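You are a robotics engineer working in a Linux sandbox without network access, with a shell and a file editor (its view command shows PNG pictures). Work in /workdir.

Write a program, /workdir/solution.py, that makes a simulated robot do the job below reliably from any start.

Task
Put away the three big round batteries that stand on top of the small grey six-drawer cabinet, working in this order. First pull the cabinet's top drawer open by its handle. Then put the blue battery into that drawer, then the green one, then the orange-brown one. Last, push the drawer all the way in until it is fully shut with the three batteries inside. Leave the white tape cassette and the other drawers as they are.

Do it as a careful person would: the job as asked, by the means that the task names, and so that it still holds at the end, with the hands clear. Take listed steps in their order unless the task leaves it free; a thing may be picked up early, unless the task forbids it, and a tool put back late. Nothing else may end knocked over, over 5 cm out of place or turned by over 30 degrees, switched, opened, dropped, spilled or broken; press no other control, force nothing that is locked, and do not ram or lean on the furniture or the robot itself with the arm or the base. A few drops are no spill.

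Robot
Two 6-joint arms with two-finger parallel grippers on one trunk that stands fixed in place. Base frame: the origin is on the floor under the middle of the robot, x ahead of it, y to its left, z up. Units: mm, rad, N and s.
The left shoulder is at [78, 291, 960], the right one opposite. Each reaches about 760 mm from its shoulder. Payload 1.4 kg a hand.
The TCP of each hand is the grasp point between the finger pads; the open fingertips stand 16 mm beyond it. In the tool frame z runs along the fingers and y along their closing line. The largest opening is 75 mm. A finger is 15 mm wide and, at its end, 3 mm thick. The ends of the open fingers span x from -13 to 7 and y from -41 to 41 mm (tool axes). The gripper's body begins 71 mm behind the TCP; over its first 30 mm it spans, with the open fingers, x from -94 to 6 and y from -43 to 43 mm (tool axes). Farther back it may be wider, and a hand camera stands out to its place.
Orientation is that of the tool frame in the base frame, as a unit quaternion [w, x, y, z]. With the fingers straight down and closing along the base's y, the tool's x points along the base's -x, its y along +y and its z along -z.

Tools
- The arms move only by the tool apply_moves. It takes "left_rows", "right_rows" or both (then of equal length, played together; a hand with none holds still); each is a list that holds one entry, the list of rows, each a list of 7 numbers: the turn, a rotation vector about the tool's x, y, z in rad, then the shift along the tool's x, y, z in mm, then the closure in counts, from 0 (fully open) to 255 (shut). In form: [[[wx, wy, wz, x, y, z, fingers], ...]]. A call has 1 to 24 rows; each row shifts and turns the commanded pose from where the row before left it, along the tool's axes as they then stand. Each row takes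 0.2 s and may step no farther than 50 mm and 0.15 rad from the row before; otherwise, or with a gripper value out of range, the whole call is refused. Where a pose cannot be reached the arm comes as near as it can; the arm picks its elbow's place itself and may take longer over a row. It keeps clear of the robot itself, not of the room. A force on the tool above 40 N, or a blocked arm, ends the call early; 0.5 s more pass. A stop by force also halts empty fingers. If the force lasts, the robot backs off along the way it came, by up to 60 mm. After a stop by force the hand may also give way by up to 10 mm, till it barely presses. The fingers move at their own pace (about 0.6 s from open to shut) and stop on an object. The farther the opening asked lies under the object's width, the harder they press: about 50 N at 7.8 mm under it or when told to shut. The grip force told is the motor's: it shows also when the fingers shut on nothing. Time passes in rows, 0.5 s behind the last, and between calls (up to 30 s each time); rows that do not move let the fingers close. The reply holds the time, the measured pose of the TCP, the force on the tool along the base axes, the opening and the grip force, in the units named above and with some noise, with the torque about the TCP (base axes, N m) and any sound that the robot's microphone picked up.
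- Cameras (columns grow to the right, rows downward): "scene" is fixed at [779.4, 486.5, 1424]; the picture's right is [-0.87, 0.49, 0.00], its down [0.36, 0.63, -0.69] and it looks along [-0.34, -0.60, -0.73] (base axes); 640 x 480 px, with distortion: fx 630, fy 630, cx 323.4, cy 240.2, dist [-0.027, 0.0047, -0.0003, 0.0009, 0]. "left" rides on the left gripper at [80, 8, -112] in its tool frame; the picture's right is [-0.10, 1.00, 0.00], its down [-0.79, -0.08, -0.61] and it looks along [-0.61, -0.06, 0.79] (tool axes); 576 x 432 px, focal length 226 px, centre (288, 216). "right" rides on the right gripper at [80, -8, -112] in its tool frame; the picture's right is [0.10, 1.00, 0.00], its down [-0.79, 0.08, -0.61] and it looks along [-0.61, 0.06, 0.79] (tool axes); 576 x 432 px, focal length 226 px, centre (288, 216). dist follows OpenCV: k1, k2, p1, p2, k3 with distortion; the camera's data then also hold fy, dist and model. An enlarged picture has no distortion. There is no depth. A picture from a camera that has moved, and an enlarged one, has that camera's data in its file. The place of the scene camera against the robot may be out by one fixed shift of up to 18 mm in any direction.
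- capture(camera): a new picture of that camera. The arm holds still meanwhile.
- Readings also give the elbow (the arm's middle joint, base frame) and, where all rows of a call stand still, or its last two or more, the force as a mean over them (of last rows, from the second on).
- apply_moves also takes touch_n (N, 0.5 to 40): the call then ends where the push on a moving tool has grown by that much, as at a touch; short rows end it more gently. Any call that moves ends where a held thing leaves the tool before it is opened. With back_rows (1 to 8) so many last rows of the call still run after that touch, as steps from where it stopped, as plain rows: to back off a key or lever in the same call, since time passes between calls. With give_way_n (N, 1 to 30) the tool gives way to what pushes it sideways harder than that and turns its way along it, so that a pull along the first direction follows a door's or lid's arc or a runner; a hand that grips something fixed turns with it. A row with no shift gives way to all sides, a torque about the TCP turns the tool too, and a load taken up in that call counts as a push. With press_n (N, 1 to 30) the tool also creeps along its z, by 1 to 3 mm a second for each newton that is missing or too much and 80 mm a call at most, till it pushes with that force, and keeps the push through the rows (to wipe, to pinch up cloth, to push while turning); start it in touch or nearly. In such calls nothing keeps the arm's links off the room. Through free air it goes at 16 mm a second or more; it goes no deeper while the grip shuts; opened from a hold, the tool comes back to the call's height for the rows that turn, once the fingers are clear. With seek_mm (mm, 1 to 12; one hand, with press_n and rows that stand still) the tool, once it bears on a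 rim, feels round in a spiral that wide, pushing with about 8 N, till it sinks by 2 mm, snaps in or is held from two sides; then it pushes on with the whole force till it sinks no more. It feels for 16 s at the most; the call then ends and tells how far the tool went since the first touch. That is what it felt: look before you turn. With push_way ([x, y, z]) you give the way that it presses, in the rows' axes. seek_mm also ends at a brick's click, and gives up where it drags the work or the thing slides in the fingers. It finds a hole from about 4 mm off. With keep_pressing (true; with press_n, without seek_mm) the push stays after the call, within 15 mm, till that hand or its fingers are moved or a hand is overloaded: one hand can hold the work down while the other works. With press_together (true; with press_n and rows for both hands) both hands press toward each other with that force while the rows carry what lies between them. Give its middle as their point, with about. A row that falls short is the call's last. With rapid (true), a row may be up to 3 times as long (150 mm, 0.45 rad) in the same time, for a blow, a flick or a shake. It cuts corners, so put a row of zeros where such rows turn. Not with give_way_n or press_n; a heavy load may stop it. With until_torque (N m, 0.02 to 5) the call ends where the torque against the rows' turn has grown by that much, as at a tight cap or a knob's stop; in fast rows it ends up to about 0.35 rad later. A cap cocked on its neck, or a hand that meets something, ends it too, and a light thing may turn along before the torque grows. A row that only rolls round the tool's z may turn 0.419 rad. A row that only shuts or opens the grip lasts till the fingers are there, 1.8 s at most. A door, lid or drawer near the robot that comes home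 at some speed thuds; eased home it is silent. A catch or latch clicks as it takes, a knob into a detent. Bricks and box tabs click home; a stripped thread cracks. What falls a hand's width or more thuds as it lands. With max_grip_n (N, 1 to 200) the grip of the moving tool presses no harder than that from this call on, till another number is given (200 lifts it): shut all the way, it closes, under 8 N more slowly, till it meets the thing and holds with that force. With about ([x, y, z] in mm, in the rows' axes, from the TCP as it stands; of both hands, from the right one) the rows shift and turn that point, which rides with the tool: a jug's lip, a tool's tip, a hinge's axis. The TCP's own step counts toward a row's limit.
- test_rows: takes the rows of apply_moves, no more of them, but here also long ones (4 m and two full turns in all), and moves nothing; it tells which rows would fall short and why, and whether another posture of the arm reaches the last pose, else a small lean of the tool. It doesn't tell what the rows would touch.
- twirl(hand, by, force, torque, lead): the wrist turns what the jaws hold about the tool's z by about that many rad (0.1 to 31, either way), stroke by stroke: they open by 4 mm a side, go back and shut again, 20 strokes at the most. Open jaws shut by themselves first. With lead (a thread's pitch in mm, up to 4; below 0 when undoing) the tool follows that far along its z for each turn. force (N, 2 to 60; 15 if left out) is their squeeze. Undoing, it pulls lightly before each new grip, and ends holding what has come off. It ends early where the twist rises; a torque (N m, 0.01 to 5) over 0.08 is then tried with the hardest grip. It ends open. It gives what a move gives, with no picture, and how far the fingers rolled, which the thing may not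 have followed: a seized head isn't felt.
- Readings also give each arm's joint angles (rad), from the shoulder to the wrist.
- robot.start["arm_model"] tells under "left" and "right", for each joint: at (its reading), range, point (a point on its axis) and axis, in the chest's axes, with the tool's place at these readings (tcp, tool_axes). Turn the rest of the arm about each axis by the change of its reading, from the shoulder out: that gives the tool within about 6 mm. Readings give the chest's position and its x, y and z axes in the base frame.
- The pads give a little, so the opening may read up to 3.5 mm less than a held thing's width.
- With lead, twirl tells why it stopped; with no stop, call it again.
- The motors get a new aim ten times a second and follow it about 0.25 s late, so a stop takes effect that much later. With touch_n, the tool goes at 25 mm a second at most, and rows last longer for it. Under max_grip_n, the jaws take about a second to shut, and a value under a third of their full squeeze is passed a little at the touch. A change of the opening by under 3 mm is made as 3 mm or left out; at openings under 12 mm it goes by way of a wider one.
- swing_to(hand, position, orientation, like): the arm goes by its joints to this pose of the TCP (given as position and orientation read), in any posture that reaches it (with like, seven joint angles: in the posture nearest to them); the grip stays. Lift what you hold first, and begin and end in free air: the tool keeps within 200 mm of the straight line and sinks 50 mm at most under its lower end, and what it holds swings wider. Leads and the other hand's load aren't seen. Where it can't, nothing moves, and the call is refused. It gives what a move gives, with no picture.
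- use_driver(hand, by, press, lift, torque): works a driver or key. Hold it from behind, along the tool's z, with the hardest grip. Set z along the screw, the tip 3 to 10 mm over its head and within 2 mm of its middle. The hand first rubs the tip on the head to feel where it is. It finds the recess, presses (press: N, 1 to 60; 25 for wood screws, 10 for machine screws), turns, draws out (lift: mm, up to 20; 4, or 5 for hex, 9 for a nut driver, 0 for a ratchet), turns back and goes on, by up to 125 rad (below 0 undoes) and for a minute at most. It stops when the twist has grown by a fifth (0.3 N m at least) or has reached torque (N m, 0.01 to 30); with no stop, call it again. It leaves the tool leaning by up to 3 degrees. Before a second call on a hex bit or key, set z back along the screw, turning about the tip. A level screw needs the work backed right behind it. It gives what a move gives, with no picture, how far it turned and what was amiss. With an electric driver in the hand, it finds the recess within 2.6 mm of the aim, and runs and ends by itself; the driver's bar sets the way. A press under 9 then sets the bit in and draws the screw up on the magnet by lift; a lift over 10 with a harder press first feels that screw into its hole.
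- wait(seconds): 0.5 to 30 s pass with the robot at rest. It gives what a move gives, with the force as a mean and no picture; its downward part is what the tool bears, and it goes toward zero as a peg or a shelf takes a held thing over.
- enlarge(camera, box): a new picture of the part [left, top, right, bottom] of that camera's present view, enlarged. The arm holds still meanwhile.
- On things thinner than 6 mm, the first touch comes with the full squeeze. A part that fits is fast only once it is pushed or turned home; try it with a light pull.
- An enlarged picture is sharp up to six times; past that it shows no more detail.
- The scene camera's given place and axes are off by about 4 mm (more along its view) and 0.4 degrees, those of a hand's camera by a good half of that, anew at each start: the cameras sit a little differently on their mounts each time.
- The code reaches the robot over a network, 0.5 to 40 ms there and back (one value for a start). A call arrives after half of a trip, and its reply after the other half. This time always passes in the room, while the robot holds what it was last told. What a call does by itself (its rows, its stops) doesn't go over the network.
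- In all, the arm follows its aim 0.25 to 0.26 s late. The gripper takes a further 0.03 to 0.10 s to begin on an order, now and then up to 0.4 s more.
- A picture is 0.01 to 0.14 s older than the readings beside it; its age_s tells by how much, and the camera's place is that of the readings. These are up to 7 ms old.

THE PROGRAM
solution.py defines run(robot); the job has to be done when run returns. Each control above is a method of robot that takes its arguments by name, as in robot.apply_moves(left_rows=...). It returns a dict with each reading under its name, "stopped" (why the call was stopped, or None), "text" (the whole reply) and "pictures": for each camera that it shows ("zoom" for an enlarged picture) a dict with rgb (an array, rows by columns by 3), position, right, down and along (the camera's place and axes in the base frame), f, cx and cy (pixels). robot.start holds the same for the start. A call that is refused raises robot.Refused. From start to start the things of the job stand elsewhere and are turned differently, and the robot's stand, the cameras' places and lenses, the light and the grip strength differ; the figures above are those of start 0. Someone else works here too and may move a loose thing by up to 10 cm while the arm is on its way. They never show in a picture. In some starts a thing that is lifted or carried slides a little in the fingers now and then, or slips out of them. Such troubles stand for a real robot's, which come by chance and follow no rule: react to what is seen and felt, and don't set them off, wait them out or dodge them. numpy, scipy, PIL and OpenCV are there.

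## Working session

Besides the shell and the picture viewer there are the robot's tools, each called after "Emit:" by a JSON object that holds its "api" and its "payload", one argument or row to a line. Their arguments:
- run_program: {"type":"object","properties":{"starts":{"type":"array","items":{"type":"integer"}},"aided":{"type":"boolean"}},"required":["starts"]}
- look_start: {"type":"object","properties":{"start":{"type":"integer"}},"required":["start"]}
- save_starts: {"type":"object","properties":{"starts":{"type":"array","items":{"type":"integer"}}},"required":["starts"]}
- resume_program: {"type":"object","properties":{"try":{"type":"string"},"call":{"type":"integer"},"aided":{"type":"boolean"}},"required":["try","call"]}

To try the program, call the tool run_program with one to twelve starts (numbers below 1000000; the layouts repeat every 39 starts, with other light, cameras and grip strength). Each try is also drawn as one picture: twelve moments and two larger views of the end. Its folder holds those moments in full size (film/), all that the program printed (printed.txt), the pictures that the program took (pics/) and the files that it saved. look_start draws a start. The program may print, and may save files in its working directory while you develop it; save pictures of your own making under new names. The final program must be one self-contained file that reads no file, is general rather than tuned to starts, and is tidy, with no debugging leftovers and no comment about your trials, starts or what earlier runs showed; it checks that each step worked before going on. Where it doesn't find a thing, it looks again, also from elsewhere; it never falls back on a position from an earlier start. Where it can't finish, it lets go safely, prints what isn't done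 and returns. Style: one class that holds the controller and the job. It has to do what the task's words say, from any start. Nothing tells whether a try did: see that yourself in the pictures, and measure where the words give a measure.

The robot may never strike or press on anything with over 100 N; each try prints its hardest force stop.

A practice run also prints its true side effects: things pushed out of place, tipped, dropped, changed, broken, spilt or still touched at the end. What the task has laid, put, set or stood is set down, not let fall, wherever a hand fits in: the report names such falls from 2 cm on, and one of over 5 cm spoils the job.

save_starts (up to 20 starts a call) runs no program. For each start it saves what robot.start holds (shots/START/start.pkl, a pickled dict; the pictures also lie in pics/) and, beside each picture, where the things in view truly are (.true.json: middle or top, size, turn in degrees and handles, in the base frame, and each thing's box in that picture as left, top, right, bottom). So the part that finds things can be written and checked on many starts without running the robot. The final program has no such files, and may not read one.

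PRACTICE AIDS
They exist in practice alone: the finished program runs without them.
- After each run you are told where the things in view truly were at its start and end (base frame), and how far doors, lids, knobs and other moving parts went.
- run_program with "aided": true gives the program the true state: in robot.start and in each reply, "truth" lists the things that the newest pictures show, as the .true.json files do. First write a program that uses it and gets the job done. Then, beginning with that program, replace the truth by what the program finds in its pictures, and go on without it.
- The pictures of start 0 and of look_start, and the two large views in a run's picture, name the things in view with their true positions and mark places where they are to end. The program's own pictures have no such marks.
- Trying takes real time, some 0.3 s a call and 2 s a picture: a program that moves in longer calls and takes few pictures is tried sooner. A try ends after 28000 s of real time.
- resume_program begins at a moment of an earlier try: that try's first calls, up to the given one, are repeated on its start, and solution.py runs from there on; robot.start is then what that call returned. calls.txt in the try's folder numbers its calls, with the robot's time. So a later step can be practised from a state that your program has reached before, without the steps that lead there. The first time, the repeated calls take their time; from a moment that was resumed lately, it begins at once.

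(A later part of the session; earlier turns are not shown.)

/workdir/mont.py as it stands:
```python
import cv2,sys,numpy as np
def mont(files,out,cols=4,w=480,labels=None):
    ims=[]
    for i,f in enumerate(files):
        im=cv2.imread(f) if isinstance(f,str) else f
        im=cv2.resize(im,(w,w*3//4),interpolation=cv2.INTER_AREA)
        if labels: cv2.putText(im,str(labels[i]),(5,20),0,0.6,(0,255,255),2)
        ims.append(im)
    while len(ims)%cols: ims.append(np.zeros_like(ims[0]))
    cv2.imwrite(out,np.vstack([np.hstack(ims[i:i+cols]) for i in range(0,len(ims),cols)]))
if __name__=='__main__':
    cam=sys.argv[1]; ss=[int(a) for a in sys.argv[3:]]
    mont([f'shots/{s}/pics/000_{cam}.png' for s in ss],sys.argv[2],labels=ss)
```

```bash
cd /workdir; cat src/f_ctl.py src/g_plan.py
```

```text
class BatteryJob:
    """The robot's controller and the job. Poses are true ones in the cabinet's frame unless said otherwise."""

    # Where the parts of the calibration lie in the state: the cabinet (x, y, heading), the scene
    # camera (shift, turn), and for each arm its joints' offsets and the tool's own shift and turn.
    PARTS = {"cabinet": slice(0, 3), "scene": slice(3, 9), "left": slice(9, 21), "right": slice(21, 33)}
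    SIGMAS = np.r_[60, 60, 0.12, [11] * 3, [0.006] * 3, ([0.008] * 6 + [3.5] * 3 + [0.045] * 3) * 2]
    DRIFT = {"scene": np.repeat([0.7, 0.0005], 3), "hand": np.repeat([0, 1.2, 0.006], [6, 3, 3])}

    def __init__(self, robot):
        self.robot, self.reading = robot, robot.start
        self.command, self.opening, self.shoulder, self.limits, self.mount = {}, {}, {}, {}, {}
        chest = np.array(robot.start["chest position"])
        for hand in HANDS:
            model = robot.start["arm_model"][hand]
            self.command[hand] = self.read_pose(hand)
            self.opening[hand] = robot.start[hand + "_width"]
            self.shoulder[hand] = chest + [*model["point"][0][:2], model["point"][1][2]]
            ranges = np.delete(model["range"], 2, axis=0)
            ranges[0], ranges[2, 0], ranges[4] = (-2.0, 2.0), -np.inf, ranges[4] - np.pi / 2
            self.limits[hand] = ranges.T
            self.mount[hand] = inverse(self.command[hand]) @ make_view(robot.start["pictures"][hand])["camera"]
        self.scene = make_view(robot.start["pictures"]["scene"])
        self.lens = {"scene": self.scene, **{hand: make_view(robot.start["pictures"][hand]) for hand in HANDS}}
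        self.state, self.covariance = np.zeros(len(self.SIGMAS)), np.diag(self.SIGMAS ** 2)
        self.slide, self.cells, self.cassette = 0.0, {}, None
        self.holding = None
        self.steps = ["open the top drawer", *(f"put the {name} battery in" for name in COLOURS), "shut the drawer"]

    # -------------------------------------------------------------- readings and their correction

    def read_pose(self, hand):
        """The tool's pose as the motors tell it, in the base frame."""
        w, x, y, z = self.reading[hand + "_orientation"]
        return pose(self.reading[hand + "_position"], Rotation.from_quat([x, y, z, w]).as_matrix())

    def width(self, hand):
        return self.reading[hand + "_width"]

    def cabinet(self, state=None):
        x, y, heading = (self.state if state is None else state)[self.PARTS["cabinet"]]
        return pose([x, y, 0], turn_about(Z, heading))

    def reading_error(self, hand, read, state):
        """The shift and the turn from tool poses as read to the true ones."""
        offsets = state[self.PARTS[hand]]
        twist = arm_posture(self.shoulder[hand], read)[2] @ offsets[:6]
        return twist[..., :3] + read[..., :3, :3] @ offsets[6:9], twist[..., 3:] + read[..., :3, :3] @ offsets[9:]

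    def true_pose(self, hand, read=None, state=None):
        read = self.read_pose(hand) if read is None else read
        state = self.state if state is None else state
        return inverse(self.cabinet(state)) @ nudged(read, *self.reading_error(hand, read, state))

    def as_read(self, hand, tools):
        """What the motors would tell with the tool at these poses."""
        read = true = self.cabinet() @ tools
        for _ in range(2):
            shift, rotvec = self.reading_error(hand, read, self.state)
            read = nudged(true, -shift, -rotvec)
        return read

    def room(self, hand, tools):
        """How far these poses leave the joints from their ends (rad) and the arm from its full stretch (mm)."""
        angles, stretch, _ = arm_posture(self.shoulder[hand], self.as_read(hand, tools))
        low, high = self.limits[hand]
        return np.minimum(angles - low, high - angles).min(-1), FULL_STRETCH - stretch

    def shoulder_at(self, hand):
        return carry(inverse(self.cabinet()), self.shoulder[hand])

    def heading_to(self, hand, points):
        out = points - self.shoulder_at(hand)
        return np.arctan2(out[..., 1], out[..., 0])

    # -------------------------------------------------------------- moving

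    def rows_for(self, hand, path):
        """The rows that take the command through poses as read."""
        closure = round(255 * (1 - self.opening[hand] / FULL_OPENING))
        steps = [inverse(a) @ b for a, b in zip([self.command[hand], *path], path)]
        return [[*rotvec_of(step[:3, :3]).tolist(), *step[:3, 3].tolist(), closure] for step in steps]

    def within_reach(self, hand, read):
        for _ in range(3):
            excess = np.maximum(arm_posture(self.shoulder[hand], read)[1] - FULL_STRETCH + 0.2, 0)
            read = nudged(read, -excess[..., None] * unit(read[..., :3, 3] - self.shoulder[hand]))
        return read

    def play(self, hand, corners, step=40.0):
        """Take the command through poses as read. Returns why it ended early, if it did."""
        path = self.within_reach(hand, along_path([self.command[hand], *corners], step))
        for first in range(0, len(path), 24):
            part = path[first:first + 24]
            self.reading = self.robot.apply_moves(**{hand + "_rows": [self.rows_for(hand, part)]})
            short = [text for key, text in self.reading.items() if "out of reach" in key]
            if self.reading["stopped"] or short:
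                self.command[hand] = self.read_pose(hand)
                return self.reading["stopped"] or short[0]
            self.command[hand] = part[-1]
        return None

    def move(self, hand, corners, step=40.0):
        trouble = self.play(hand, self.as_read(hand, np.array(corners)), step)
        if trouble:
            raise RuntimeError(f"the {hand} arm was stopped: {trouble}")

    def shift(self, hand, by, step=20.0):
        """Shift the command, so that what it already makes up for stays made up for."""
        return self.play(hand, [nudged(self.command[hand], self.cabinet()[:3, :3] @ by)], step)

    def settle(self, hand, target, tolerance=1.5, tries=4):
        """Make up for the joints' friction until the tool is at the target."""
        goal = self.within_reach(hand, self.as_read(hand, target))
        for _ in range(tries):
            miss = difference(goal, self.read_pose(hand))
            command = nudged(self.command[hand], miss[:3], 0.5 * miss[3:])
            if np.linalg.norm(miss[:3]) < tolerance or np.linalg.norm(command[:3, 3] - goal[:3, 3]) > 22:
                break
            self.play(hand, [command])
        return np.linalg.norm(difference(goal, self.read_pose(hand))[:3])

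    def grip(self, hand, opening):
        """Open or shut the fingers and wait for them."""
        self.opening[hand] = opening
        self.play(hand, [self.command[hand]] * 3)
        return self.width(hand)

    def first_short_row(self, hand, corners):
        """The index of the first of these poses that the robot says it cannot get to, else their number."""
        reply = self.robot.test_rows(**{hand + "_rows": [self.rows_for(hand, self.as_read(hand, np.array(corners)))]})
        short = [text for key, text in reply.items() if "fall short" in key and "row" in str(text)]
        return int(re.search(r"\d+", short[0]).group()) - 1 if short else len(corners)

    # -------------------------------------------------------------- seeing

    def camera_of(self, view, state=None):
        state = self.state if state is None else state
        if view["name"] == "scene":
            offsets = state[self.PARTS["scene"]]
            return inverse(self.cabinet(state)) @ nudged(view["camera"], offsets[:3], offsets[3:])
        mount = self.mount[view["name"]]
        return self.true_pose(view["name"], view["camera"] @ inverse(mount), state) @ mount

    def picture(self, name, around=None, size=None):
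        """A new picture, enlarged to about `size` mm around a point of the cabinet's frame if one is given."""
        box = None
        if around is not None:
            lens = self.lens[name]
            camera = self.camera_of(lens) if name == "scene" else self.true_pose(name) @ self.mount[name]
            frame = np.array(lens["free"].shape[::-1])
            part = size * lens["f"] / np.linalg.norm(around - camera[:3, 3]) / frame[0]
            half = np.clip(part, 0.2, 1) * frame / 2
            middle = np.clip(project(lens, camera, around), half, frame - half)
            if part < 0.9 and np.isfinite(middle).all():
                box = [int(v) for v in (*(middle - half), *(middle + half))]
        reply = self.robot.enlarge(camera=name, box=box) if box else self.robot.capture(camera=name)
        view = make_view(reply["pictures"]["zoom" if box else name], name)
        if name != "scene":
            hide_gripper(view, self.mount[name], self.width(name))
        return view

    def calibrate(self, view, start=None):
        """Correct the state by where the cabinet's edges lie in a picture. Returns their support, 0 if too weak."""
        name, part = view["name"], self.PARTS[view["name"]]
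        covariance = self.covariance.copy()
        covariance[part, part] += np.diag(self.DRIFT["scene" if name == "scene" else "hand"] ** 2)
        expected = self.camera_of(view)
        slopes = np.zeros((6, len(self.state)))
        for i in np.r_[self.PARTS["cabinet"], part]:
            probe = 0.01 * self.SIGMAS[i]
            slopes[:, i] = difference(self.camera_of(view, self.state + probe * np.eye(len(self.state))[i]),
                                      expected) / probe
        spread = slopes @ covariance @ slopes.T
        if start is None:
            camera, support, share, information = track_camera(view, expected, self.slide, spread)
        else:
            pieces = edge_pieces(start[:3, 3], self.slide)
            camera, support, share, information = refine_camera(view, start, pieces, expected, np.linalg.inv(spread))
        if support < 15 or share < 0.5:
            return 0.0
        gain = covariance @ slopes.T @ np.linalg.inv(spread)
        for _ in range(2):
            self.state = self.state + gain @ difference(camera, self.camera_of(view))
        self.covariance = covariance + gain @ (np.linalg.inv(information) - spread) @ gain.T
        return support

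    def look(self, name, around=None, size=None):
        view = self.picture(name, around, size)
        view["support"] = self.calibrate(view)
        return view

    def look_round(self):
        """Pictures of the cabinet's top and the drawer by all cameras."""
        middle = np.array([(DEPTH - self.slide) / 2, 0, TOP])
        return [self.look(name, middle, 650 + self.slide) for name in ("scene", *HANDS)]

    def best_cell(self, name, views):
        """The battery at rest that best explains all the pictures, or None."""
        seen = []
        for view in views:
            camera = self.camera_of(view)
            seen.append((view, camera, colour_blobs(view, COLOURS[name], grey_of(view, camera))))
        best, most = None, 0.6
        for view, camera, blobs in seen:
            for cell, _ in cell_guesses(view, camera, blobs, self.slide):
                score = sum(max((overlap(v, c, blob, cell, self.slide) for blob in b), default=0) for v, c, b in seen)
                score *= 1.0 if is_standing(cell) else 0.93
                if score > most:
                    best, most = cell, score
        return best

    def note_things(self, views):
        """Note where the batteries and the cassette are. Returns the names of the batteries seen."""
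        found = {name: cell for name in COLOURS if (cell := self.best_cell(name, views)) is not None}
        self.cells.update(found)
        labels = []
        for view in views:
            camera = self.camera_of(view)
            for blob in colour_blobs(view, CASSETTE_LABEL, grey_of(view, camera)):
                spot, area = blob_spot(view, camera, blob, TOP + CASSETTE_HEIGHT)
                if 500 < area < 5000 and over(TOP, spot, 0, 0):
                    labels.append((cv2.contourArea(blob.astype(np.float32)), spot))
        if labels:
            self.cassette = max(labels, key=lambda label: label[0])[1]
        return set(found)

    def measure_slide(self, views, low, high):
        """How far the pictures show the drawer drawn out, or None."""
        cameras = [self.camera_of(view) for view in views]
        slides = np.arange(max(low, PANEL + 1), high, 1.5)
        supports = [sum(slide_support(v, c, slide) for v, c in zip(views, cameras)) for slide in slides]
        return float(slides[np.argmax(supports)]) if max(supports, default=0) > 12 else None

    # -------------------------------------------------------------- planning

    def cylinders(self, without=None, margin=0.0):
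        """The loose things, as `clearance` takes them."""
        things = [(cell, CELL_RADIUS + margin, -BAND_MIDDLE - (0 if is_standing(cell) else 1),
                   CELL_LENGTH - BAND_MIDDLE + (1 if is_standing(cell) else 14))
                  for name, cell in self.cells.items() if name != without]
        if self.cassette is not None:
            things.append((pose(self.cassette, np.eye(3)), CASSETTE_RADIUS + margin, -CASSETTE_HEIGHT, 0))
        return things

    def boxes(self):
        """The cabinet, the drawer and its handle."""
        handle = [(-self.slide - HANDLE_OUT - BAR / 2, -62, HANDLE_Z - 9), (-self.slide, 62, HANDLE_Z + 9)]
        return np.concatenate([cabinet_boxes(self.slide), [handle]])

    def route(self, hand, goal, balls, rises, gap, without=None, start=None):
        """Corners of a way up, across and down to the goal: the lowest one that is clear and within reach."""
        start = self.true_pose(hand) if start is None else start
        level = max(start[2, 3], goal[2, 3])
        across = unit(np.cross(Z, goal[:3, 3] - start[:3, 3]))
        for rise, aside in itertools.product(rises, (0, 50, -50, 100, -100)):
            a, b = (nudged(end, (level + rise - end[2, 3]) * Z) for end in (start, goal))
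            change = difference(b, a) / 2
            corners = [a, nudged(a, change[:3] + aside * across, change[3:]), b]
            path = along_path([a, *corners], 12)
            joints, stretch = self.room(hand, path)
            if aside and without and abs(corners[1][1, 3]) > INNER_Y:
                continue
            if (joints.min() > 0.03 and stretch.min() > -4
                    and clearance(path, balls, self.boxes(), self.cylinders(without)).min() > gap):
                return [*corners, goal]
        return None

    def grasp_choices(self, hand, cell):
        """Tool poses that would take a battery, with their tilts, how far the fingers' ends
        pass its widest part, and the width between them."""
        out = self.heading_to(hand, cell[:3, 3])
        if is_standing(cell):
            headings = out + np.radians([0, -4, 4, *np.arange(-70, 71, 10)])
            kinds = [(tilt, 16, 15) for tilt in (10, 18, 25, 32, 38, 44, 49, 54, 59)]
            kinds += [(tilt, 9, 12) for tilt in (54, 59, 63)] + [(66, bite, 9) for bite in (9, 4)]
            kinds += [(68, bite, 8) for bite in (2, 0, -2, -4, -6, -8)]
            rows = np.array([(heading, *kind, 2 * CELL_RADIUS) for heading in headings for kind in kinds])
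            spots = cell[:3, 3] + (CELL_LENGTH - BAND_MIDDLE - rows[:, 3:4]) * Z
        else:
            along = np.arctan2(cell[1, 2], cell[0, 2])
            rows = np.array([(along + k * np.pi / 2, tilt, bite, 0, CELL_LENGTH if k % 2 else 2 * CELL_RADIUS)
                             for k in range(4) for tilt in range(-30, 51, 10) for bite in (9, 6)])
            spots = cell[:3, 3]
        axes = aim(rows[:, 0], np.radians(rows[:, 1]))
        return pose(spots - (16 - rows[:, 2:3]) * axes[..., 2], axes), rows[:, 1], rows[:, 2], rows[:, 4]

    def hover_over(self, hand, grasps):
        """Poses behind and above grasps, with all of the gripper higher than the batteries."""
        balls = gripper_balls(hand, FULL_OPENING)
        lowest = (grasps[..., 2:3, :3] @ balls[:, :3].T - balls[:, 3]).min(-1) + grasps[..., 2:3, 3]
        rise = np.maximum(TOP + CELL_LENGTH + 18 - lowest, 50)
        return nudged(grasps, rise * Z - 25 * grasps[..., :3, 2] * [1, 1, 0])

    def grasp_plans(self, hand, name):
        """The feasible ways for a hand to take a battery, as (merit, tool pose, tilt, bite, opening)."""
        tools, tilts, bites, widths = self.grasp_choices(hand, self.cells[name])
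        joints, stretch = self.room(hand, tools)
        hovers = self.hover_over(hand, tools)
        joints = np.minimum(joints, self.room(hand, hovers)[0])
        plans = []
        for opening in (FULL_OPENING, 58.0):
            keep = np.flatnonzero((joints > 0.06) & (stretch > 0) & (opening > widths + 12))
            if not len(keep):
                continue
            way = tools[keep] + np.array([0, 0.25, 0.5, 0.75])[:, None, None, None] * (hovers - tools)[keep]
            balls = gripper_balls(hand, opening)
            gaps = np.minimum(clearance(way, balls, [], self.cylinders(name)).min(0),
                              clearance(tools[keep], balls, self.boxes(), []) + 3)
            merits = (1.5 * np.minimum(gaps, 16) + 0.4 * np.minimum(stretch[keep], 20)
                      + 25 * np.minimum(joints[keep], 0.25) + 2 * bites[keep] - 0.12 * np.abs(tilts[keep] - 20)
                      + 0.15 * opening - 0.3 * widths[keep])
            plans += [(merit, tools[i], tilts[i], bites[i], opening)
                      for merit, i, gap in zip(merits, keep, gaps) if gap > 4]
        return sorted(plans, key=lambda plan: -plan[0])

    def resting(self, cell):
        """The battery's axes, turned the least that lets it stand or lie flat."""
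        axis = cell[:3, 2]
        wanted = np.sign(axis[2]) * Z if is_standing(cell) else unit(axis * [1, 1, 0])
        return turn(unit(np.cross(axis, wanted)) * np.arccos(np.clip(axis @ wanted, -1, 1))) @ cell[:3, :3]

    def place_plans(self, hand, name, tool, cell, opening, level):
        """Where a battery, held as `cell` in `tool`, can be set down on the drawer's floor or
        the cabinet's top, as (merit, tool pose, battery pose), best first."""
        standing = is_standing(cell)
        height = level + rest_height(standing)
        if level == FLOOR:
            spots = grid(np.arange(-28, PANEL - self.slide + 25, -14), np.arange(-70, 71, 14), [height])
        else:
            spots = grid(np.arange(40, 260, 20), np.arange(-100, 101, 20), [height])
        if not len(spots):
            return []
        held = inverse(tool) @ cell
        axes = self.resting(cell)
        closing = (axes @ held[:3, :3].T)[:, 1]
        turns = (self.heading_to(hand, spots)[:, None] + np.radians(np.arange(-50, 51, 10))
                 - np.arctan2(-closing[0], closing[1]))
        cells = pose(spots[:, None], turn_about(Z, turns) @ axes).reshape(-1, 4, 4)
        tools = cells @ inverse(held)
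        joints, stretch = self.room(hand, tools)
        wrists = carry(self.cabinet(), tools[:, :3, 3] - tools[:, :3, :3] @ TCP_FROM_WRIST)
        keep = (joints > 0.1) & (stretch > 6) & (wrists[:, 0] > self.WRIST_NEAREST)
        if not keep.any():
            return []
        cells, tools, joints, stretch = cells[keep], tools[keep], joints[keep], stretch[keep]
        things, balls = self.cylinders(name), gripper_balls(hand, opening)
        gaps = clearance(tools, balls, [], things)
        for rise in (0, 25, 50) if level == FLOOR else (0,):
            gaps = np.minimum(gaps, clearance(nudged(tools, rise * Z), balls, self.boxes(), []) + 3 * (level == TOP))
        outline = cell_balls(np.eye(4))
        beside = clearance(cells, outline, [], things)
        gaps = np.minimum(gaps, beside)
        merits = 1.5 * np.minimum(gaps, 18) + 0.2 * np.minimum(stretch, 25) + 25 * np.minimum(joints, 0.3)
        spots = cells[:, :3, 3]
        if level == FLOOR:
            walls = clearance(nudged(cells, 40 * Z), outline, self.boxes(), [])
            gaps = np.minimum(gaps, walls)
            merits += 0.5 * np.minimum(walls, 24) + 0.03 * np.abs(spots[:, 1]) + 0.015 * spots[:, 0]
        else:
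            nearest = np.min([np.linalg.norm((spots - self.shoulder_at(h))[:, :2], axis=1) for h in HANDS], axis=0)
            merits += 0.3 * np.minimum(beside, 70) - 0.15 * nearest
        return [(merits[i], tools[i], cells[i]) for i in np.argsort(-merits)[:40] if gaps[i] > 7]

    def plan_pick(self, name, hands=HANDS):
        """The best way to take a battery, as (hand, tool pose, bite, opening), or None."""
        cell, ranked = self.cells[name], []
        for hand in hands:
            tried = set()
            for merit, tool, tilt, bite, opening in self.grasp_plans(hand, name):
                kind = tilt, round(abs(tool[:3, 1] @ cell[:3, 2]))
                if kind in tried or len(tried) == 5:
                    continue
                tried.add(kind)
                places = bite >= self.FIRM_BITE and self.place_plans(
                    hand, name, tool, cell, self.release_opening(tool, cell), FLOOR)
                ranked.append((merit + (places[0][0] if places else 20), (hand, tool, bite, opening)))
        return max(ranked, key=lambda plan: plan[0])[1] if ranked else None

    def release_opening(self, tool, cell):
        by_the_ends = abs(tool[:3, 1] @ cell[:3, 2]) > 0.7
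        return FULL_OPENING if by_the_ends else 2 * CELL_RADIUS + 21

    def handle_pose(self, slide, roll, lean):
        """The grip on the handle: one finger behind the bar, leaning away from the cabinet while that is near."""
        tilt = np.radians(np.interp(slide, [0, 20, 130], [35, 35, 10]))
        axes = turn_about(X, lean) @ aim(0, tilt) @ turn_about(Z, roll)
        return pose([-slide - HANDLE_OUT, 0, HANDLE_Z] - 2 * axes[:, 2], axes)

    def handle_approach(self, grip):
        """From well above the handle to just before the fingers are round it."""
        before = nudged(grip, -45 * unit(grip[:3, 2] - 0.3 * Z))
        return [nudged(before, [-10, 0, TOP + 130 - before[2, 3]]), before]

    def plan_pull(self):
        """The hand and the grip that can draw the drawer out farthest, as (hand, roll, lean, slide)."""
        slides = np.r_[self.slide, np.arange(self.WIDE_OPEN + 10, max(self.slide, 95), -10)[::-1]]
        ranked = []
        for hand, roll, lean in itertools.product(HANDS, np.radians([-90, 90]), np.radians([0, -15, 15, -30, 30])):
            grips = [self.handle_pose(slide, roll, lean) for slide in slides]
            corners = [*self.handle_approach(grips[0]), *grips]
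            joints, stretch = self.room(hand, np.array(corners))
            fine = np.cumprod((joints > 0.12) & (stretch > 8)).sum()
            if fine > 4:
                ranked.append((min(joints[:fine].min(), 0.3) + min(stretch[:fine].min(), 30) / 100 - 0.3 * abs(lean),
                               hand, roll, lean, corners[:fine]))
        best = None
        for _, hand, roll, lean, corners in sorted(ranked, key=lambda plan: -plan[0]):
            if best and slides[len(corners) - 4] <= best[3]:
                continue
            count = self.first_short_row(hand, corners)
            if count > 4 and (best is None or slides[count - 4] > best[3]):
                best = hand, roll, lean, slides[count - 4]
        return best
```

```bash
cd /workdir; cat src/h_job.py; cat devwrap.py; cat dbg.py; cat runs/007_start0/trace.txt; ls runs/007_start0
```

```text
    # -------------------------------------------------------------- the job

    WIDE_OPEN = 280.0
    FIRM_BITE = 8.0
    WRIST_NEAREST = 250.0

    def lookout(self, hand, target, swing=0.0):
        """A high pose (base frame) near the hand's shoulder from which its camera looks at a point."""
        out = target - self.shoulder[hand]
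        heading = np.arctan2(out[1], out[0])
        spot = self.shoulder[hand] + turn_about(Z, heading + swing) @ [270, 0, 0]
        out = target - spot
        tilt = np.arctan2(np.hypot(*out[:2]) + 120, 50 - out[2]) - np.radians(16)
        return pose(spot, aim(np.arctan2(out[1], out[0]), np.clip(tilt, 0.1, 0.7)))

    def park(self, hand, x=120.0, swing=0.0):
        """Raise an empty hand and take it back to where it overlooks the cabinet."""
        here = self.true_pose(hand)
        if here[2, 3] < TOP + 125:
            self.shift(hand, (TOP + 145 - here[2, 3]) * Z, 30)
            if self.true_pose(hand)[2, 3] < TOP + 100:
                self.shift(hand, 15 * X)
                self.shift(hand, (TOP + 145 - self.true_pose(hand)[2, 3]) * Z, 30)
        self.opening[hand] = FULL_OPENING
        goal = self.lookout(hand, carry(self.cabinet(), [x, 0, TOP]), swing)
        if np.abs(difference(goal, self.command[hand]) / np.repeat([20, 0.05], 3)).max() > 1:
            trouble = self.play(hand, [goal], 45)
            if trouble:
                raise RuntimeError(f"the {hand} arm was stopped: {trouble}")

    def find_cabinet(self):
        """Find the cabinet, and with it how far the cameras and the hands are from where they are read."""
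        near = batteries_spot([make_view(self.robot.start["pictures"][name], name) for name in ("scene", *HANDS)])
        for swing, bearing in ((0, 0), (0.25, 0.6), (-0.25, -0.6), (0, 0)):
            target = turn_about(Z, bearing) @ [680, 0, TOP] if near is None else near
            for hand in HANDS:
                self.opening[hand] = FULL_OPENING
                self.play(hand, [self.lookout(hand, target, swing)], 45)
            self.state, self.covariance = np.zeros(len(self.SIGMAS)), np.diag(self.SIGMAS ** 2)
            views = [self.picture(name, None if near is None else near, 800) for name in ("scene", *HANDS)]
            near = batteries_spot(views)
            if near is not None and self.agree_on_cabinet(views, near):
                return
        raise RuntimeError("the cabinet was not found")

    def agree_on_cabinet(self, views, near):
        """Take the guess of the cabinet's place that the pictures bear out best; two must show it clearly."""
        best = (0, None, None)
        for view in views:
            for camera in cabinet_guesses(view, near, 0.007 if view["name"] == "scene" else 0.05)[:2]:
                axes = view["camera"][:3, :3] @ camera[:3, :3].T
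                heading = np.arctan2(axes[1, 0], axes[0, 0])
                self.state, self.covariance = np.zeros(len(self.SIGMAS)), np.diag(self.SIGMAS ** 2)
                self.state[:3] = *(view["camera"][:3, 3] - turn_about(Z, heading) @ camera[:3, 3])[:2], heading
                supports = [self.calibrate(view, camera)]
                if supports[0]:
                    supports += [self.calibrate(other) for other in views if other is not view]
                if sum(support > 60 for support in supports) >= 2 and sum(supports) > best[0]:
                    best = sum(supports), self.state, self.covariance
            if best[0] > 270:
                break
        if best[0]:
            _, self.state, self.covariance = best
        return bool(best[0])

    def take_handle(self, hand, roll, lean):
        """Shut the fingers on the handle's bar. Returns whether they have it."""
        grip = self.handle_pose(self.slide, roll, lean)
        above, before = self.handle_approach(grip)
        self.opening[hand] = 40.0 if self.slide < 60 else 32.0
        self.move(hand, [above])
        self.look(hand)
        self.move(hand, [before], 30)
        self.look(hand)
        self.settle(hand, before, 2.0, 3)
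        self.shift(hand, grip[:3, 3] - self.true_pose(hand)[:3, 3], 12)
        if self.settle(hand, grip, 2.0, 3) < 8 and abs(self.grip(hand, 0) - BAR) < 4:
            return True
        self.leave_handle(hand)
        return False

    def slide_in_hand(self, hand):
        tool = self.true_pose(hand)
        return -HANDLE_OUT - carry(tool, 2 * Z)[0]

    def leave_handle(self, hand):
        """Stop pulling or pushing, let go, and draw the fingers out upward."""
        lead = difference(self.command[hand], self.read_pose(hand))
        self.play(hand, [nudged(self.command[hand], -0.7 * lead[:3], -0.7 * lead[3:])])
        near_cabinet = self.slide_in_hand(hand) < 60
        self.grip(hand, 36.0 if near_cabinet else 30.0)
        back = -self.true_pose(hand)[:3, 2]
        self.shift(hand, 55 * (unit(back + 0.3 * Z) if near_cabinet else unit(back * [0.3, 1, 1])), 14)

    def open_drawer(self):
        for _ in range(4):
            self.note_things(self.look_round())
            plan = self.plan_pull()
            if plan is None:
                break
            hand, roll, lean, wanted = plan
            if self.take_handle(hand, roll, lean):
                slides = np.arange(self.slide, wanted, 10)[1:]
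                pull = [self.handle_pose(slide, roll, lean) for slide in (*slides, wanted)]
                self.play(hand, self.as_read(hand, np.array(pull[:5])), 5)
                self.play(hand, self.as_read(hand, np.array(pull[5:] or pull[-1:])), 11)
                felt, held = self.slide_in_hand(hand), abs(self.width(hand) - BAR) < 4
                self.leave_handle(hand)
                self.slide, self.handle_grip = max(felt, 0), (hand, roll, lean)
                self.park(hand, -self.slide / 2)
                views = [self.picture(name, np.array([-self.slide / 2, 0, TOP]), 750) for name in ("scene", hand)]
                seen = self.measure_slide(views, felt - 15 if held else 0, felt + 15)
                self.slide = seen or (self.slide if held else 0.0)
                print(f"The drawer is {self.slide:.0f} mm open.")
                if self.slide > wanted - 25:
                    return
            self.park(hand)
        if self.slide < 120:
            raise RuntimeError("the drawer could not be opened")

    def find_cell(self, name):
        """Look for a battery, and again from other places if it isn't seen."""
        for x, swing in ((120, 0), (-self.slide / 2, 0), (120, 0.3), (0, -0.3)):
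            for hand in HANDS:
                self.park(hand, x, swing)
            if name in self.note_things(self.look_round()):
                return self.cells[name]
        raise RuntimeError(f"the {name} battery is nowhere to be seen")

    def close_look(self, hand, name):
        """Fit a battery anew in an enlarged picture of the hand's camera. Returns whether it is where it was."""
        cell = self.cells[name]
        view = self.picture(hand, cell[:3, 3], 130)
        camera = self.camera_of(view)
        freedoms = np.diag([15, 15, 2.5, 0, 0, 0.3])[[0, 1, 2] if is_standing(cell) else [0, 1, 2, 5]]
        for blob in colour_blobs(view, COLOURS[name], self.grey[hand]):
            if overlap(view, camera, blob, cell, self.slide) > 0.1:
                fit = fit_cell(view, camera, blob, cell, freedoms, self.slide)
                if overlap(view, camera, blob, fit, self.slide) > 0.8:
                    self.cells[name] = fit
                    return True
        return False

    def pick(self, name):
        """Take a battery. Returns the hand and its bite, or None if it has to be looked for again."""
        plan = self.plan_pick(name)
        if plan is None:
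            raise RuntimeError(f"the {name} battery cannot be reached")
        hand = plan[0]
        for _ in range(3):
            hover = self.hover_over(hand, plan[1])
            here = self.true_pose(hand)
            self.opening[hand] = plan[3]
            high = nudged(hover, max(min(here[2, 3], TOP + 160) - hover[2, 3], 0) * Z)
            self.move(hand, [high, hover])
            views = [self.look(hand), self.look("scene", np.array([DEPTH / 2, 0, TOP]), 600)]
            self.grey[hand] = grey_of(views[0], self.camera_of(views[0]))
            if name not in self.note_things(views) or in_drawer(self.cells[name]):
                return None
            near = self.close_look(hand, name)
            plan = self.plan_pick(name, [hand])
            if plan is None:
                return None
            change = difference(self.hover_over(hand, plan[1]), self.true_pose(hand))
            if near and np.linalg.norm(change[:3]) < 35 and np.linalg.norm(change[3:]) < 0.25:
                break
        else:
            return None
        _, grasp, bite, self.opening[hand] = plan
        grasp_on_cell = inverse(self.cells[name]) @ grasp
        self.move(hand, [self.hover_over(hand, grasp), nudged(grasp, 6 * Z)], 15)
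        if not self.close_look(hand, name):
            return None
        grasp = self.cells[name] @ grasp_on_cell
        self.settle(hand, grasp)
        wanted = CELL_LENGTH if abs(grasp[:3, 1] @ self.cells[name][:3, 2]) > 0.7 else 2 * CELL_RADIUS
        before = self.true_pose(hand)
        if not wanted - 7 < self.grip(hand, 0) < wanted + 4:
            self.grip(hand, FULL_OPENING)
            return None
        held = inverse(before) @ self.cells[name]
        held[1, 3] = 0
        self.holding = hand, held
        return hand, bite

    def still_held(self, hand, name):
        """Whether the battery is still in the fingers; notes how it sits in them now."""
        held = self.holding[1]
        if self.width(hand) < 22:
            self.holding = None
            return False
        view = self.picture(hand, carry(self.true_pose(hand), held[:3, 3]), 150)
        freedoms = np.diag([6, 1.5, 6, 0, 0.15, 0])[[0, 1, 2, 4]]
        for blob in colour_blobs(view, COLOURS[name], self.grey[hand])[:1]:
            fit = fit_cell(view, self.mount[hand], blob, held, freedoms, None)
            if overlap(view, self.mount[hand], blob, fit, None) > 0.8:
                self.holding = hand, fit
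        return True

    def plan_carry(self, hand, name, levels, rises):
        """Corners of a way to set the held battery down, or None."""
        tool, held = self.true_pose(hand), self.holding[1]
        balls = np.concatenate([gripper_balls(hand, self.width(hand)), cell_balls(held)])
        low = carry(tool, cell_balls(held)[:, :3])[:, 2].min() - TOP
        start = nudged(tool, -low * Z)
        for level in levels:
            plans = self.place_plans(hand, name, tool, tool @ held, self.release_opening(tool, tool @ held), level)
            for _, goal, cell in plans[:8]:
                way = self.route(hand, goal, balls, rises, rises[0] - 6, name, start)
                if way and self.first_short_row(hand, [*way, way[-2]]) > len(way):
                    return way, cell
        return None

    def set_down(self, hand, cell):
        """Lower the held battery onto the place of `cell` till it bears, and let go."""
        goal = cell @ inverse(self.holding[1])
        near = nudged(goal, 10 * Z)
        self.move(hand, [near], 15)
        self.settle(hand, near, 3.0, 2)
        drop = self.true_pose(hand)[2, 3] - goal[2, 3] - 1
        for by in (drop, 4, 4, 4, 4, 4):
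            before = self.true_pose(hand)[2, 3]
            self.shift(hand, -by * Z, 4)
            after = self.true_pose(hand)[2, 3]
            if by != drop and before - after < by / 2 and after < goal[2, 3] + 5:
                break
        tool = self.true_pose(hand)
        self.grip(hand, self.release_opening(tool, cell))
        self.holding = None

    def put(self, hand, name, bite):
        """Carry the held battery into the drawer or, where that can't be done with this grip, nearer."""
        firm = bite >= self.FIRM_BITE
        rises = (20, 40, 60, 82, 105) if firm else (10, 35, 60, 82)
        self.settle(hand, nudged(self.true_pose(hand), rises[0] * Z), 3.0, 1)
        if not self.still_held(hand, name):
            return
        plan = self.plan_carry(hand, name, (FLOOR, TOP) if firm else (TOP,), rises)
        if plan is None:
            self.set_down(hand, self.cells[name])
            return
        way, cell = plan
        self.settle(hand, way[0], 3.0, 1)
        self.move(hand, way[:-1], 20)
        if not self.still_held(hand, name):
            return
        self.look(hand)
        self.set_down(hand, cell)
        self.cells[name] = cell

    def stow(self, name):
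        for _ in range(8):
            if in_drawer(self.find_cell(name)):
                print(f"The {name} battery is in the drawer.")
                return
            taken = self.pick(name)
            if taken:
                self.put(taken[0], name, taken[1])
        raise RuntimeError(f"the {name} battery could not be put away")

    def shut_drawer(self):
        hand, roll, lean = self.handle_grip
        for _ in range(4):
            if self.take_handle(hand, roll, lean):
                fast = [self.handle_pose(slide, roll, lean) for slide in np.arange(self.slide, 40, -10)]
                self.play(hand, self.as_read(hand, np.array(fast or [self.true_pose(hand)])), 11)
                self.play(hand, self.as_read(hand, np.array([self.handle_pose(s, roll, lean) for s in (20, -10)])), 3)
                for _ in range(4):
                    before = self.slide_in_hand(hand)
                    if self.shift(hand, 7 * X, 4) or (before < 4 and before - self.slide_in_hand(hand) < 2.5):
                        break
                self.slide = max(self.slide_in_hand(hand), 0)
                self.leave_handle(hand)
            self.park(hand)
            if self.slide < 4:
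                self.slide = 0.0
                print("The drawer is shut.")
                return
        raise RuntimeError("the drawer could not be shut")

    def run(self):
        self.grey = {}
        try:
            self.find_cabinet()
            self.open_drawer()
            self.steps.pop(0)
            for name in COLOURS:
                self.stow(name)
                self.steps.pop(0)
            self.shut_drawer()
            self.steps.pop(0)
        except (RuntimeError, self.robot.Refused) as trouble:
            print(f"Stopped, because {trouble}. Not done: {'; '.join(self.steps)}.")


def run(robot):
    BatteryJob(robot).run()


# ======== dev wrapper (never in the final program)
import pickle, time, traceback
np.set_printoptions(precision=1,suppress=True,linewidth=170)
class Spy:
    def __init__(s,robot):
        s.r=robot; s.start=robot.start; s.Refused=robot.Refused; s.log=[]; s.truth={}; s.n=0; s.f=open('trace.txt','w'); s.job=None; s.C=None; s.note(robot.start); s.tc=[]
    def p(s,*a): print(*a,file=s.f,flush=True)
    def note(s,r):
        t=r.get('truth') or []
        for x in t:
            if x['name']=='top manuals cabinet drawer':
                a=-np.array(x['axis']); a/=np.linalg.norm(a); o=np.array(x['handles'][0])+(40+x['now'])*a; o[2]=0
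                if s.C is None: s.C=pose(o,turn(np.arctan2(a[1],a[0])*Z))
                s.truth['slide']=x['now']
        c=[x for x in t if x['name']=='d cell']
        if c and s.C is not None: s.truth['cells']=[(*carry(inverse(s.C),x['centre']).round().astype(int).tolist(),x['tilt']) for x in c]
    def __getattr__(s,k):
        def call(**a):
            r=getattr(s.r,k)(**a); s.n+=1; old=str(s.truth); s.note(r); j=s.job
            import sys; f=sys._getframe(1); st=[]
            while f:
                if f.f_code.co_name not in('w','run','<listcomp>') and 'self' in f.f_locals and f.f_locals['self'] is j: st.append(f.f_code.co_name)
                f=f.f_back
            st='<'.join(x for x in st if x not in('play','picture'))
            if k=='apply_moves':
                h='left' if 'left_rows' in a else 'right'; j.reading=r; T=j.true_pose(h)
                ex=[l for l in r['text'].split('\n') if not l.startswith(('left_','right_','chest','time')) and 'joints allow' not in l]
                s.p(s.n,r['time'],h[0],len(a[h+'_rows'][0]),st,T[:3,3],'F',np.round(r[h+'_ft_force']).astype(int),'w',r[h+'_width'],*ex)
            elif k=='test_rows': s.p(s.n,'test',list(a)[0][0],r['text'][:110])
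            for c,p in (r.get('pictures') or {}).items():
                q=dict(p); q['rgb']=cv2.imencode('.webp',p['rgb'],[cv2.IMWRITE_WEBP_QUALITY,97])[1]
                s.log.append(dict(n=s.n,cam=a.get('camera',c),pic=q,st=st,truth=dict(s.truth),state=j.state.copy(),cov=j.covariance.copy(),slide=j.slide,cells=dict(j.cells),holding=j.holding,read={x:y for x,y in j.reading.items() if x not in('pictures','text','truth')}))
            if str(s.truth)!=old: s.p('   TRUTH',s.n,s.truth)
            return r
        return call
def run(robot):
    s=Spy(robot); j=s.job=BatteryJob(s); s.p('   TRUTH',s.truth)
    def wrap(name,fmt):
        if not hasattr(j,name): return
        g=getattr(j,name)
        def w(*a,**k):
            t=time.process_time(); r=g(*a,**k); o=fmt(r,*a)
            if o is not None: s.p('  >',name,o,f'{time.process_time()-t:.1f}s')
            return r
        setattr(j,name,w)
    def cs(c): return f"{(c[:3,3]-6.5*c[:3,2]*is_standing(c))}{'' if is_standing(c) else ' L'+str(round(np.degrees(np.arctan2(c[1,2],c[0,2]))))}"
    def ts(T): return f"{T[:3,3]} az {np.degrees(np.arctan2(-T[0,1],T[1,1])):.0f} tilt {np.degrees(np.arccos(-T[2,2])):.0f}"
    def cal(r,v,*a):
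        return f"{s.n} {v['name']} {r:.0f} "+(f"{j.state[j.PARTS[v['name']]][6:9]} {np.degrees(j.state[j.PARTS[v['name']]][9:])}" if v['name']!='scene' else '')
    wrap('calibrate',cal)
    wrap('find_cabinet',lambda r:f"{j.state[:2]} {np.degrees(j.state[2]):.1f} err {difference(j.cabinet(),s.C)[:2] if s.C is not None else ''}")
    wrap('note_things',lambda r,*a:' '.join(f"{n[0]}{'' if n in r else '?'}{cs(c)}" for n,c in j.cells.items())+f' cass {j.cassette}')
    wrap('close_look',lambda r,h,n,*a:f'{r} {cs(j.cells[n])}')
    wrap('plan_pick',lambda r,*a:r and f'{r[0]} {ts(r[1])} {r[2:]}' or 'None')
    wrap('plan_pull',lambda r:str(r))
    wrap('measure_slide',lambda r,*a:f'{r} {a[1:]}')
    wrap('plan_carry',lambda r,*a:r and f'{ts(r[0][-1])} via {r[0][1][:3,3]} cell {cs(r[1])}' or 'None')
    wrap('still_held',lambda r,*a:f"{r} "+(f"{j.holding[1][:3,3]} tilt {np.degrees(np.arctan2(j.holding[1][0,2],-j.holding[1][2,2])):.1f}" if j.holding else ''))
    exec(DEV_HOOK,globals(),dict(j=j,s=s))
    try: j.run()
    except Exception: s.p(traceback.format_exc()); print(traceback.format_exc()[-600:])
    finally: pickle.dump(dict(log=s.log,C=s.C,mount=j.mount,shoulder=j.shoulder),open('log.pkl','wb'))
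DEV_HOOK=''
import glob,pickle,json,time,sys
from mont import mont
_s=''.join(open(_f).read() for _f in sorted(glob.glob('/workdir/src/[a-y]_*.py'))); open('/tmp/all.py','w').write(_s); exec(compile(_s,'/tmp/all.py','exec'))
np.set_printoptions(precision=1,suppress=True,linewidth=170)
def true_cab(truth):
    t=[t for t in truth if t['name'].startswith('top man')][0]; a=-np.array(t['axis']); a/=np.linalg.norm(a)
    o=np.array(t['handles'][0])+(40+t['now'])*a; o[2]=0
    return pose(o,turn(np.arctan2(a[1],a[0])*Z))
def shot(s):
    return pickle.load(open(f'/workdir/shots/{s}/start.pkl','rb')),json.load(open(f'/workdir/shots/{s}/pics/000_scene.true.json'))['things']
def draw(view,cam,slide=0,im=None,col=(0,0,255)):
    im=view['rgb'][...,::-1].copy() if im is None else im
    m,h,s=edge_pieces(cam[:3,3],slide)[:3]
    for u in project(view,cam,m):
        if np.isfinite(u).all() and abs(u).max()<2000: cv2.circle(im,(round(u[0]*16),round(u[1]*16)),20,col,-1,cv2.LINE_AA,4)
    return im
def rpose(r,h):
    q=r[h+'_orientation']; return pose(r[h+'_position'],Rotation.from_quat([*q[1:],q[0]]).as_matrix())
def dd(a,b):
    d=difference(a,b); d[3:]=np.degrees(d[3:]); return d
   TRUTH {'slide': 0.0, 'cells': [(135, -58, 650, 0), (71, -7, 650, 0), (19, 58, 650, 0)]}
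1 2.5 l 8 find_cabinet [287.8 154.1 960.2] F [4 0 3] w 75.0
2 4.4 r 7 find_cabinet [ 305.7 -185.2  961.4] F [ 4 -1  3] w 75.0
  > calibrate 5 scene 104  0.0s
  > calibrate 5 left 131 [-0.5 -0.5 -2.9] [-0.8 -1.2  0.1] 0.6s
  > calibrate 5 right 142 [-0.1 -0.2 -0.1] [-0.1  0.3 -1.1] 0.5s
  > calibrate 5 scene 104  0.0s
  > calibrate 5 left 131 [-0.5 -0.5 -2.9] [-0.8 -1.2  0.1] 0.4s
  > calibrate 5 right 142 [-0.1 -0.2 -0.1] [-0.1  0.3 -1.1] 0.4s
  > find_cabinet [530.4 -21.5] -0.4 err [ 0.4 -1.5] 3.5s
  > calibrate 6 scene 115  0.3s
  > calibrate 7 left 136 [-0.6 -0.4 -2.9] [-0.7 -1.2  0.2] 0.3s
  > calibrate 8 right 143 [-0.6 -0.5 -0.2] [-0.1  0.4 -1.1] 0.3s
  > note_things b[134.2 -58.2 649.7] g[ 70.   -7.5 649.7] o[ 17.9  58.  649.8] cass [234.2   2.  640. ] 0.8s
9 test r right hand would fall short: row 20, 21, 22, 23 (row 20: the arm would meet the robot's body; short by 12.0 mm
10 test l left hand would fall short: row 20, 21, 22, 23 (row 20: the arm would meet the robot's body; short by 9.0 mm a
11 test l left hand would fall short: row 19, 20, 21, 22, 23 (row 19: the arm would meet the robot's body; short by 7.0 
12 test r right hand would fall short: row 19, 20, 21, 22, 23 (row 19: the arm would meet the robot's body; short by 12.
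13 test l left hand would fall short: row 18, 19, 20, 21, 22, 23 (row 18: the arm would meet the robot's body; short by 
14 test r right hand would fall short: row 18, 19, 20, 21, 22, 23 (row 18: the arm would meet the robot's body; short by
15 test r right hand would fall short: row 21, 22, 23 (row 21: the arm would meet the robot's body; short by 12.0 mm and
  > plan_pull ('right', np.float64(-1.5707963267948966), np.float64(-0.2617993877991494), np.float64(250.0)) 0.0s
16 12.6 r 12 move<take_handle<open_drawer [-71.5   7.7 753.7] F [-6 -8  2] w 40.0
  > calibrate 17 right 92 [-1.2 -1.3  1.5] [-0.4  0.1 -1.9] 0.3s
18 14.6 r 6 move<take_handle<open_drawer [-62.   10.  595.5] F [-4 -6  6] w 40.0
  > calibrate 19 right 71 [-0.5 -1.   1.3] [-0.4 -0.  -1.9] 0.2s
20 15.8 r 1 settle<take_handle<open_drawer [-61.1   9.4 593.3] F [-5 -6  6] w 40.0
21 17.2 r 4 shift<take_handle<open_drawer [-41.5  -0.2 556.2] F [-6 -6  7] w 40.0
22 17.9 r 1 settle<take_handle<open_drawer [-40.7   0.7 553.1] F [-6 -6  5] w 40.0
23 19.4 r 3 grip<take_handle<open_drawer [-40.2   0.2 553.3] F [-4 -2  5] w 14.5
   TRUTH 23 {'slide': -0.0, 'cells': [(135, -58, 650, 0), (71, -7, 650, 0), (19, 58, 650, 0)]}
24 22.4 r 12 open_drawer [-49.9   3.7 553.3] F [ 17   4 -13] w 12.0
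   TRUTH 24 {'slide': 4.5, 'cells': [(135, -58, 650, 0), (71, -7, 650, 0), (19, 58, 650, 0)]}
25 26.9 r 20 open_drawer [-277.6    3.   553.3] F [ 3  1 -1] w 12.0
   TRUTH 25 {'slide': 232.1, 'cells': [(135, -58, 650, 0), (71, -7, 650, 0), (19, 58, 650, 0)]}
26 27.6 r 1 leave_handle<open_drawer [-276.4    2.5  553.3] F [0 0 0] w 12.0
   TRUTH 26 {'slide': 232.2, 'cells': [(135, -58, 650, 0), (71, -7, 650, 0), (19, 58, 650, 0)]}
27 28.9 r 3 grip<leave_handle<open_drawer [-278.2    1.9  553.2] F [1 0 0] w 30.0
28 30.2 r 4 shift<leave_handle<open_drawer [-282.5   13.5  602.4] F [ 2  3 -5] w 30.0
29 31.8 r 6 shift<park<open_drawer [-281.5   17.1  725.6] F [ 3  4 -2] w 30.0 right hand out of reach, approached as far as the arm can: row 5 (row 5: the arm would meet the other arm; short by 12.0 mm and 0.0 rad)
30 33.0 r 9 park<open_drawer [-282.9   15.2  726.2] F [ 0  0 -1] w 74.5 right hand out of reach, approached as far as the arm can: row 1 (row 1: the arm would meet the other arm; short by 30.0 mm and 0.122 rad)
calls.txt
film
film.png
log.pkl
pics
printed.txt
solution.py
trace.txt
```

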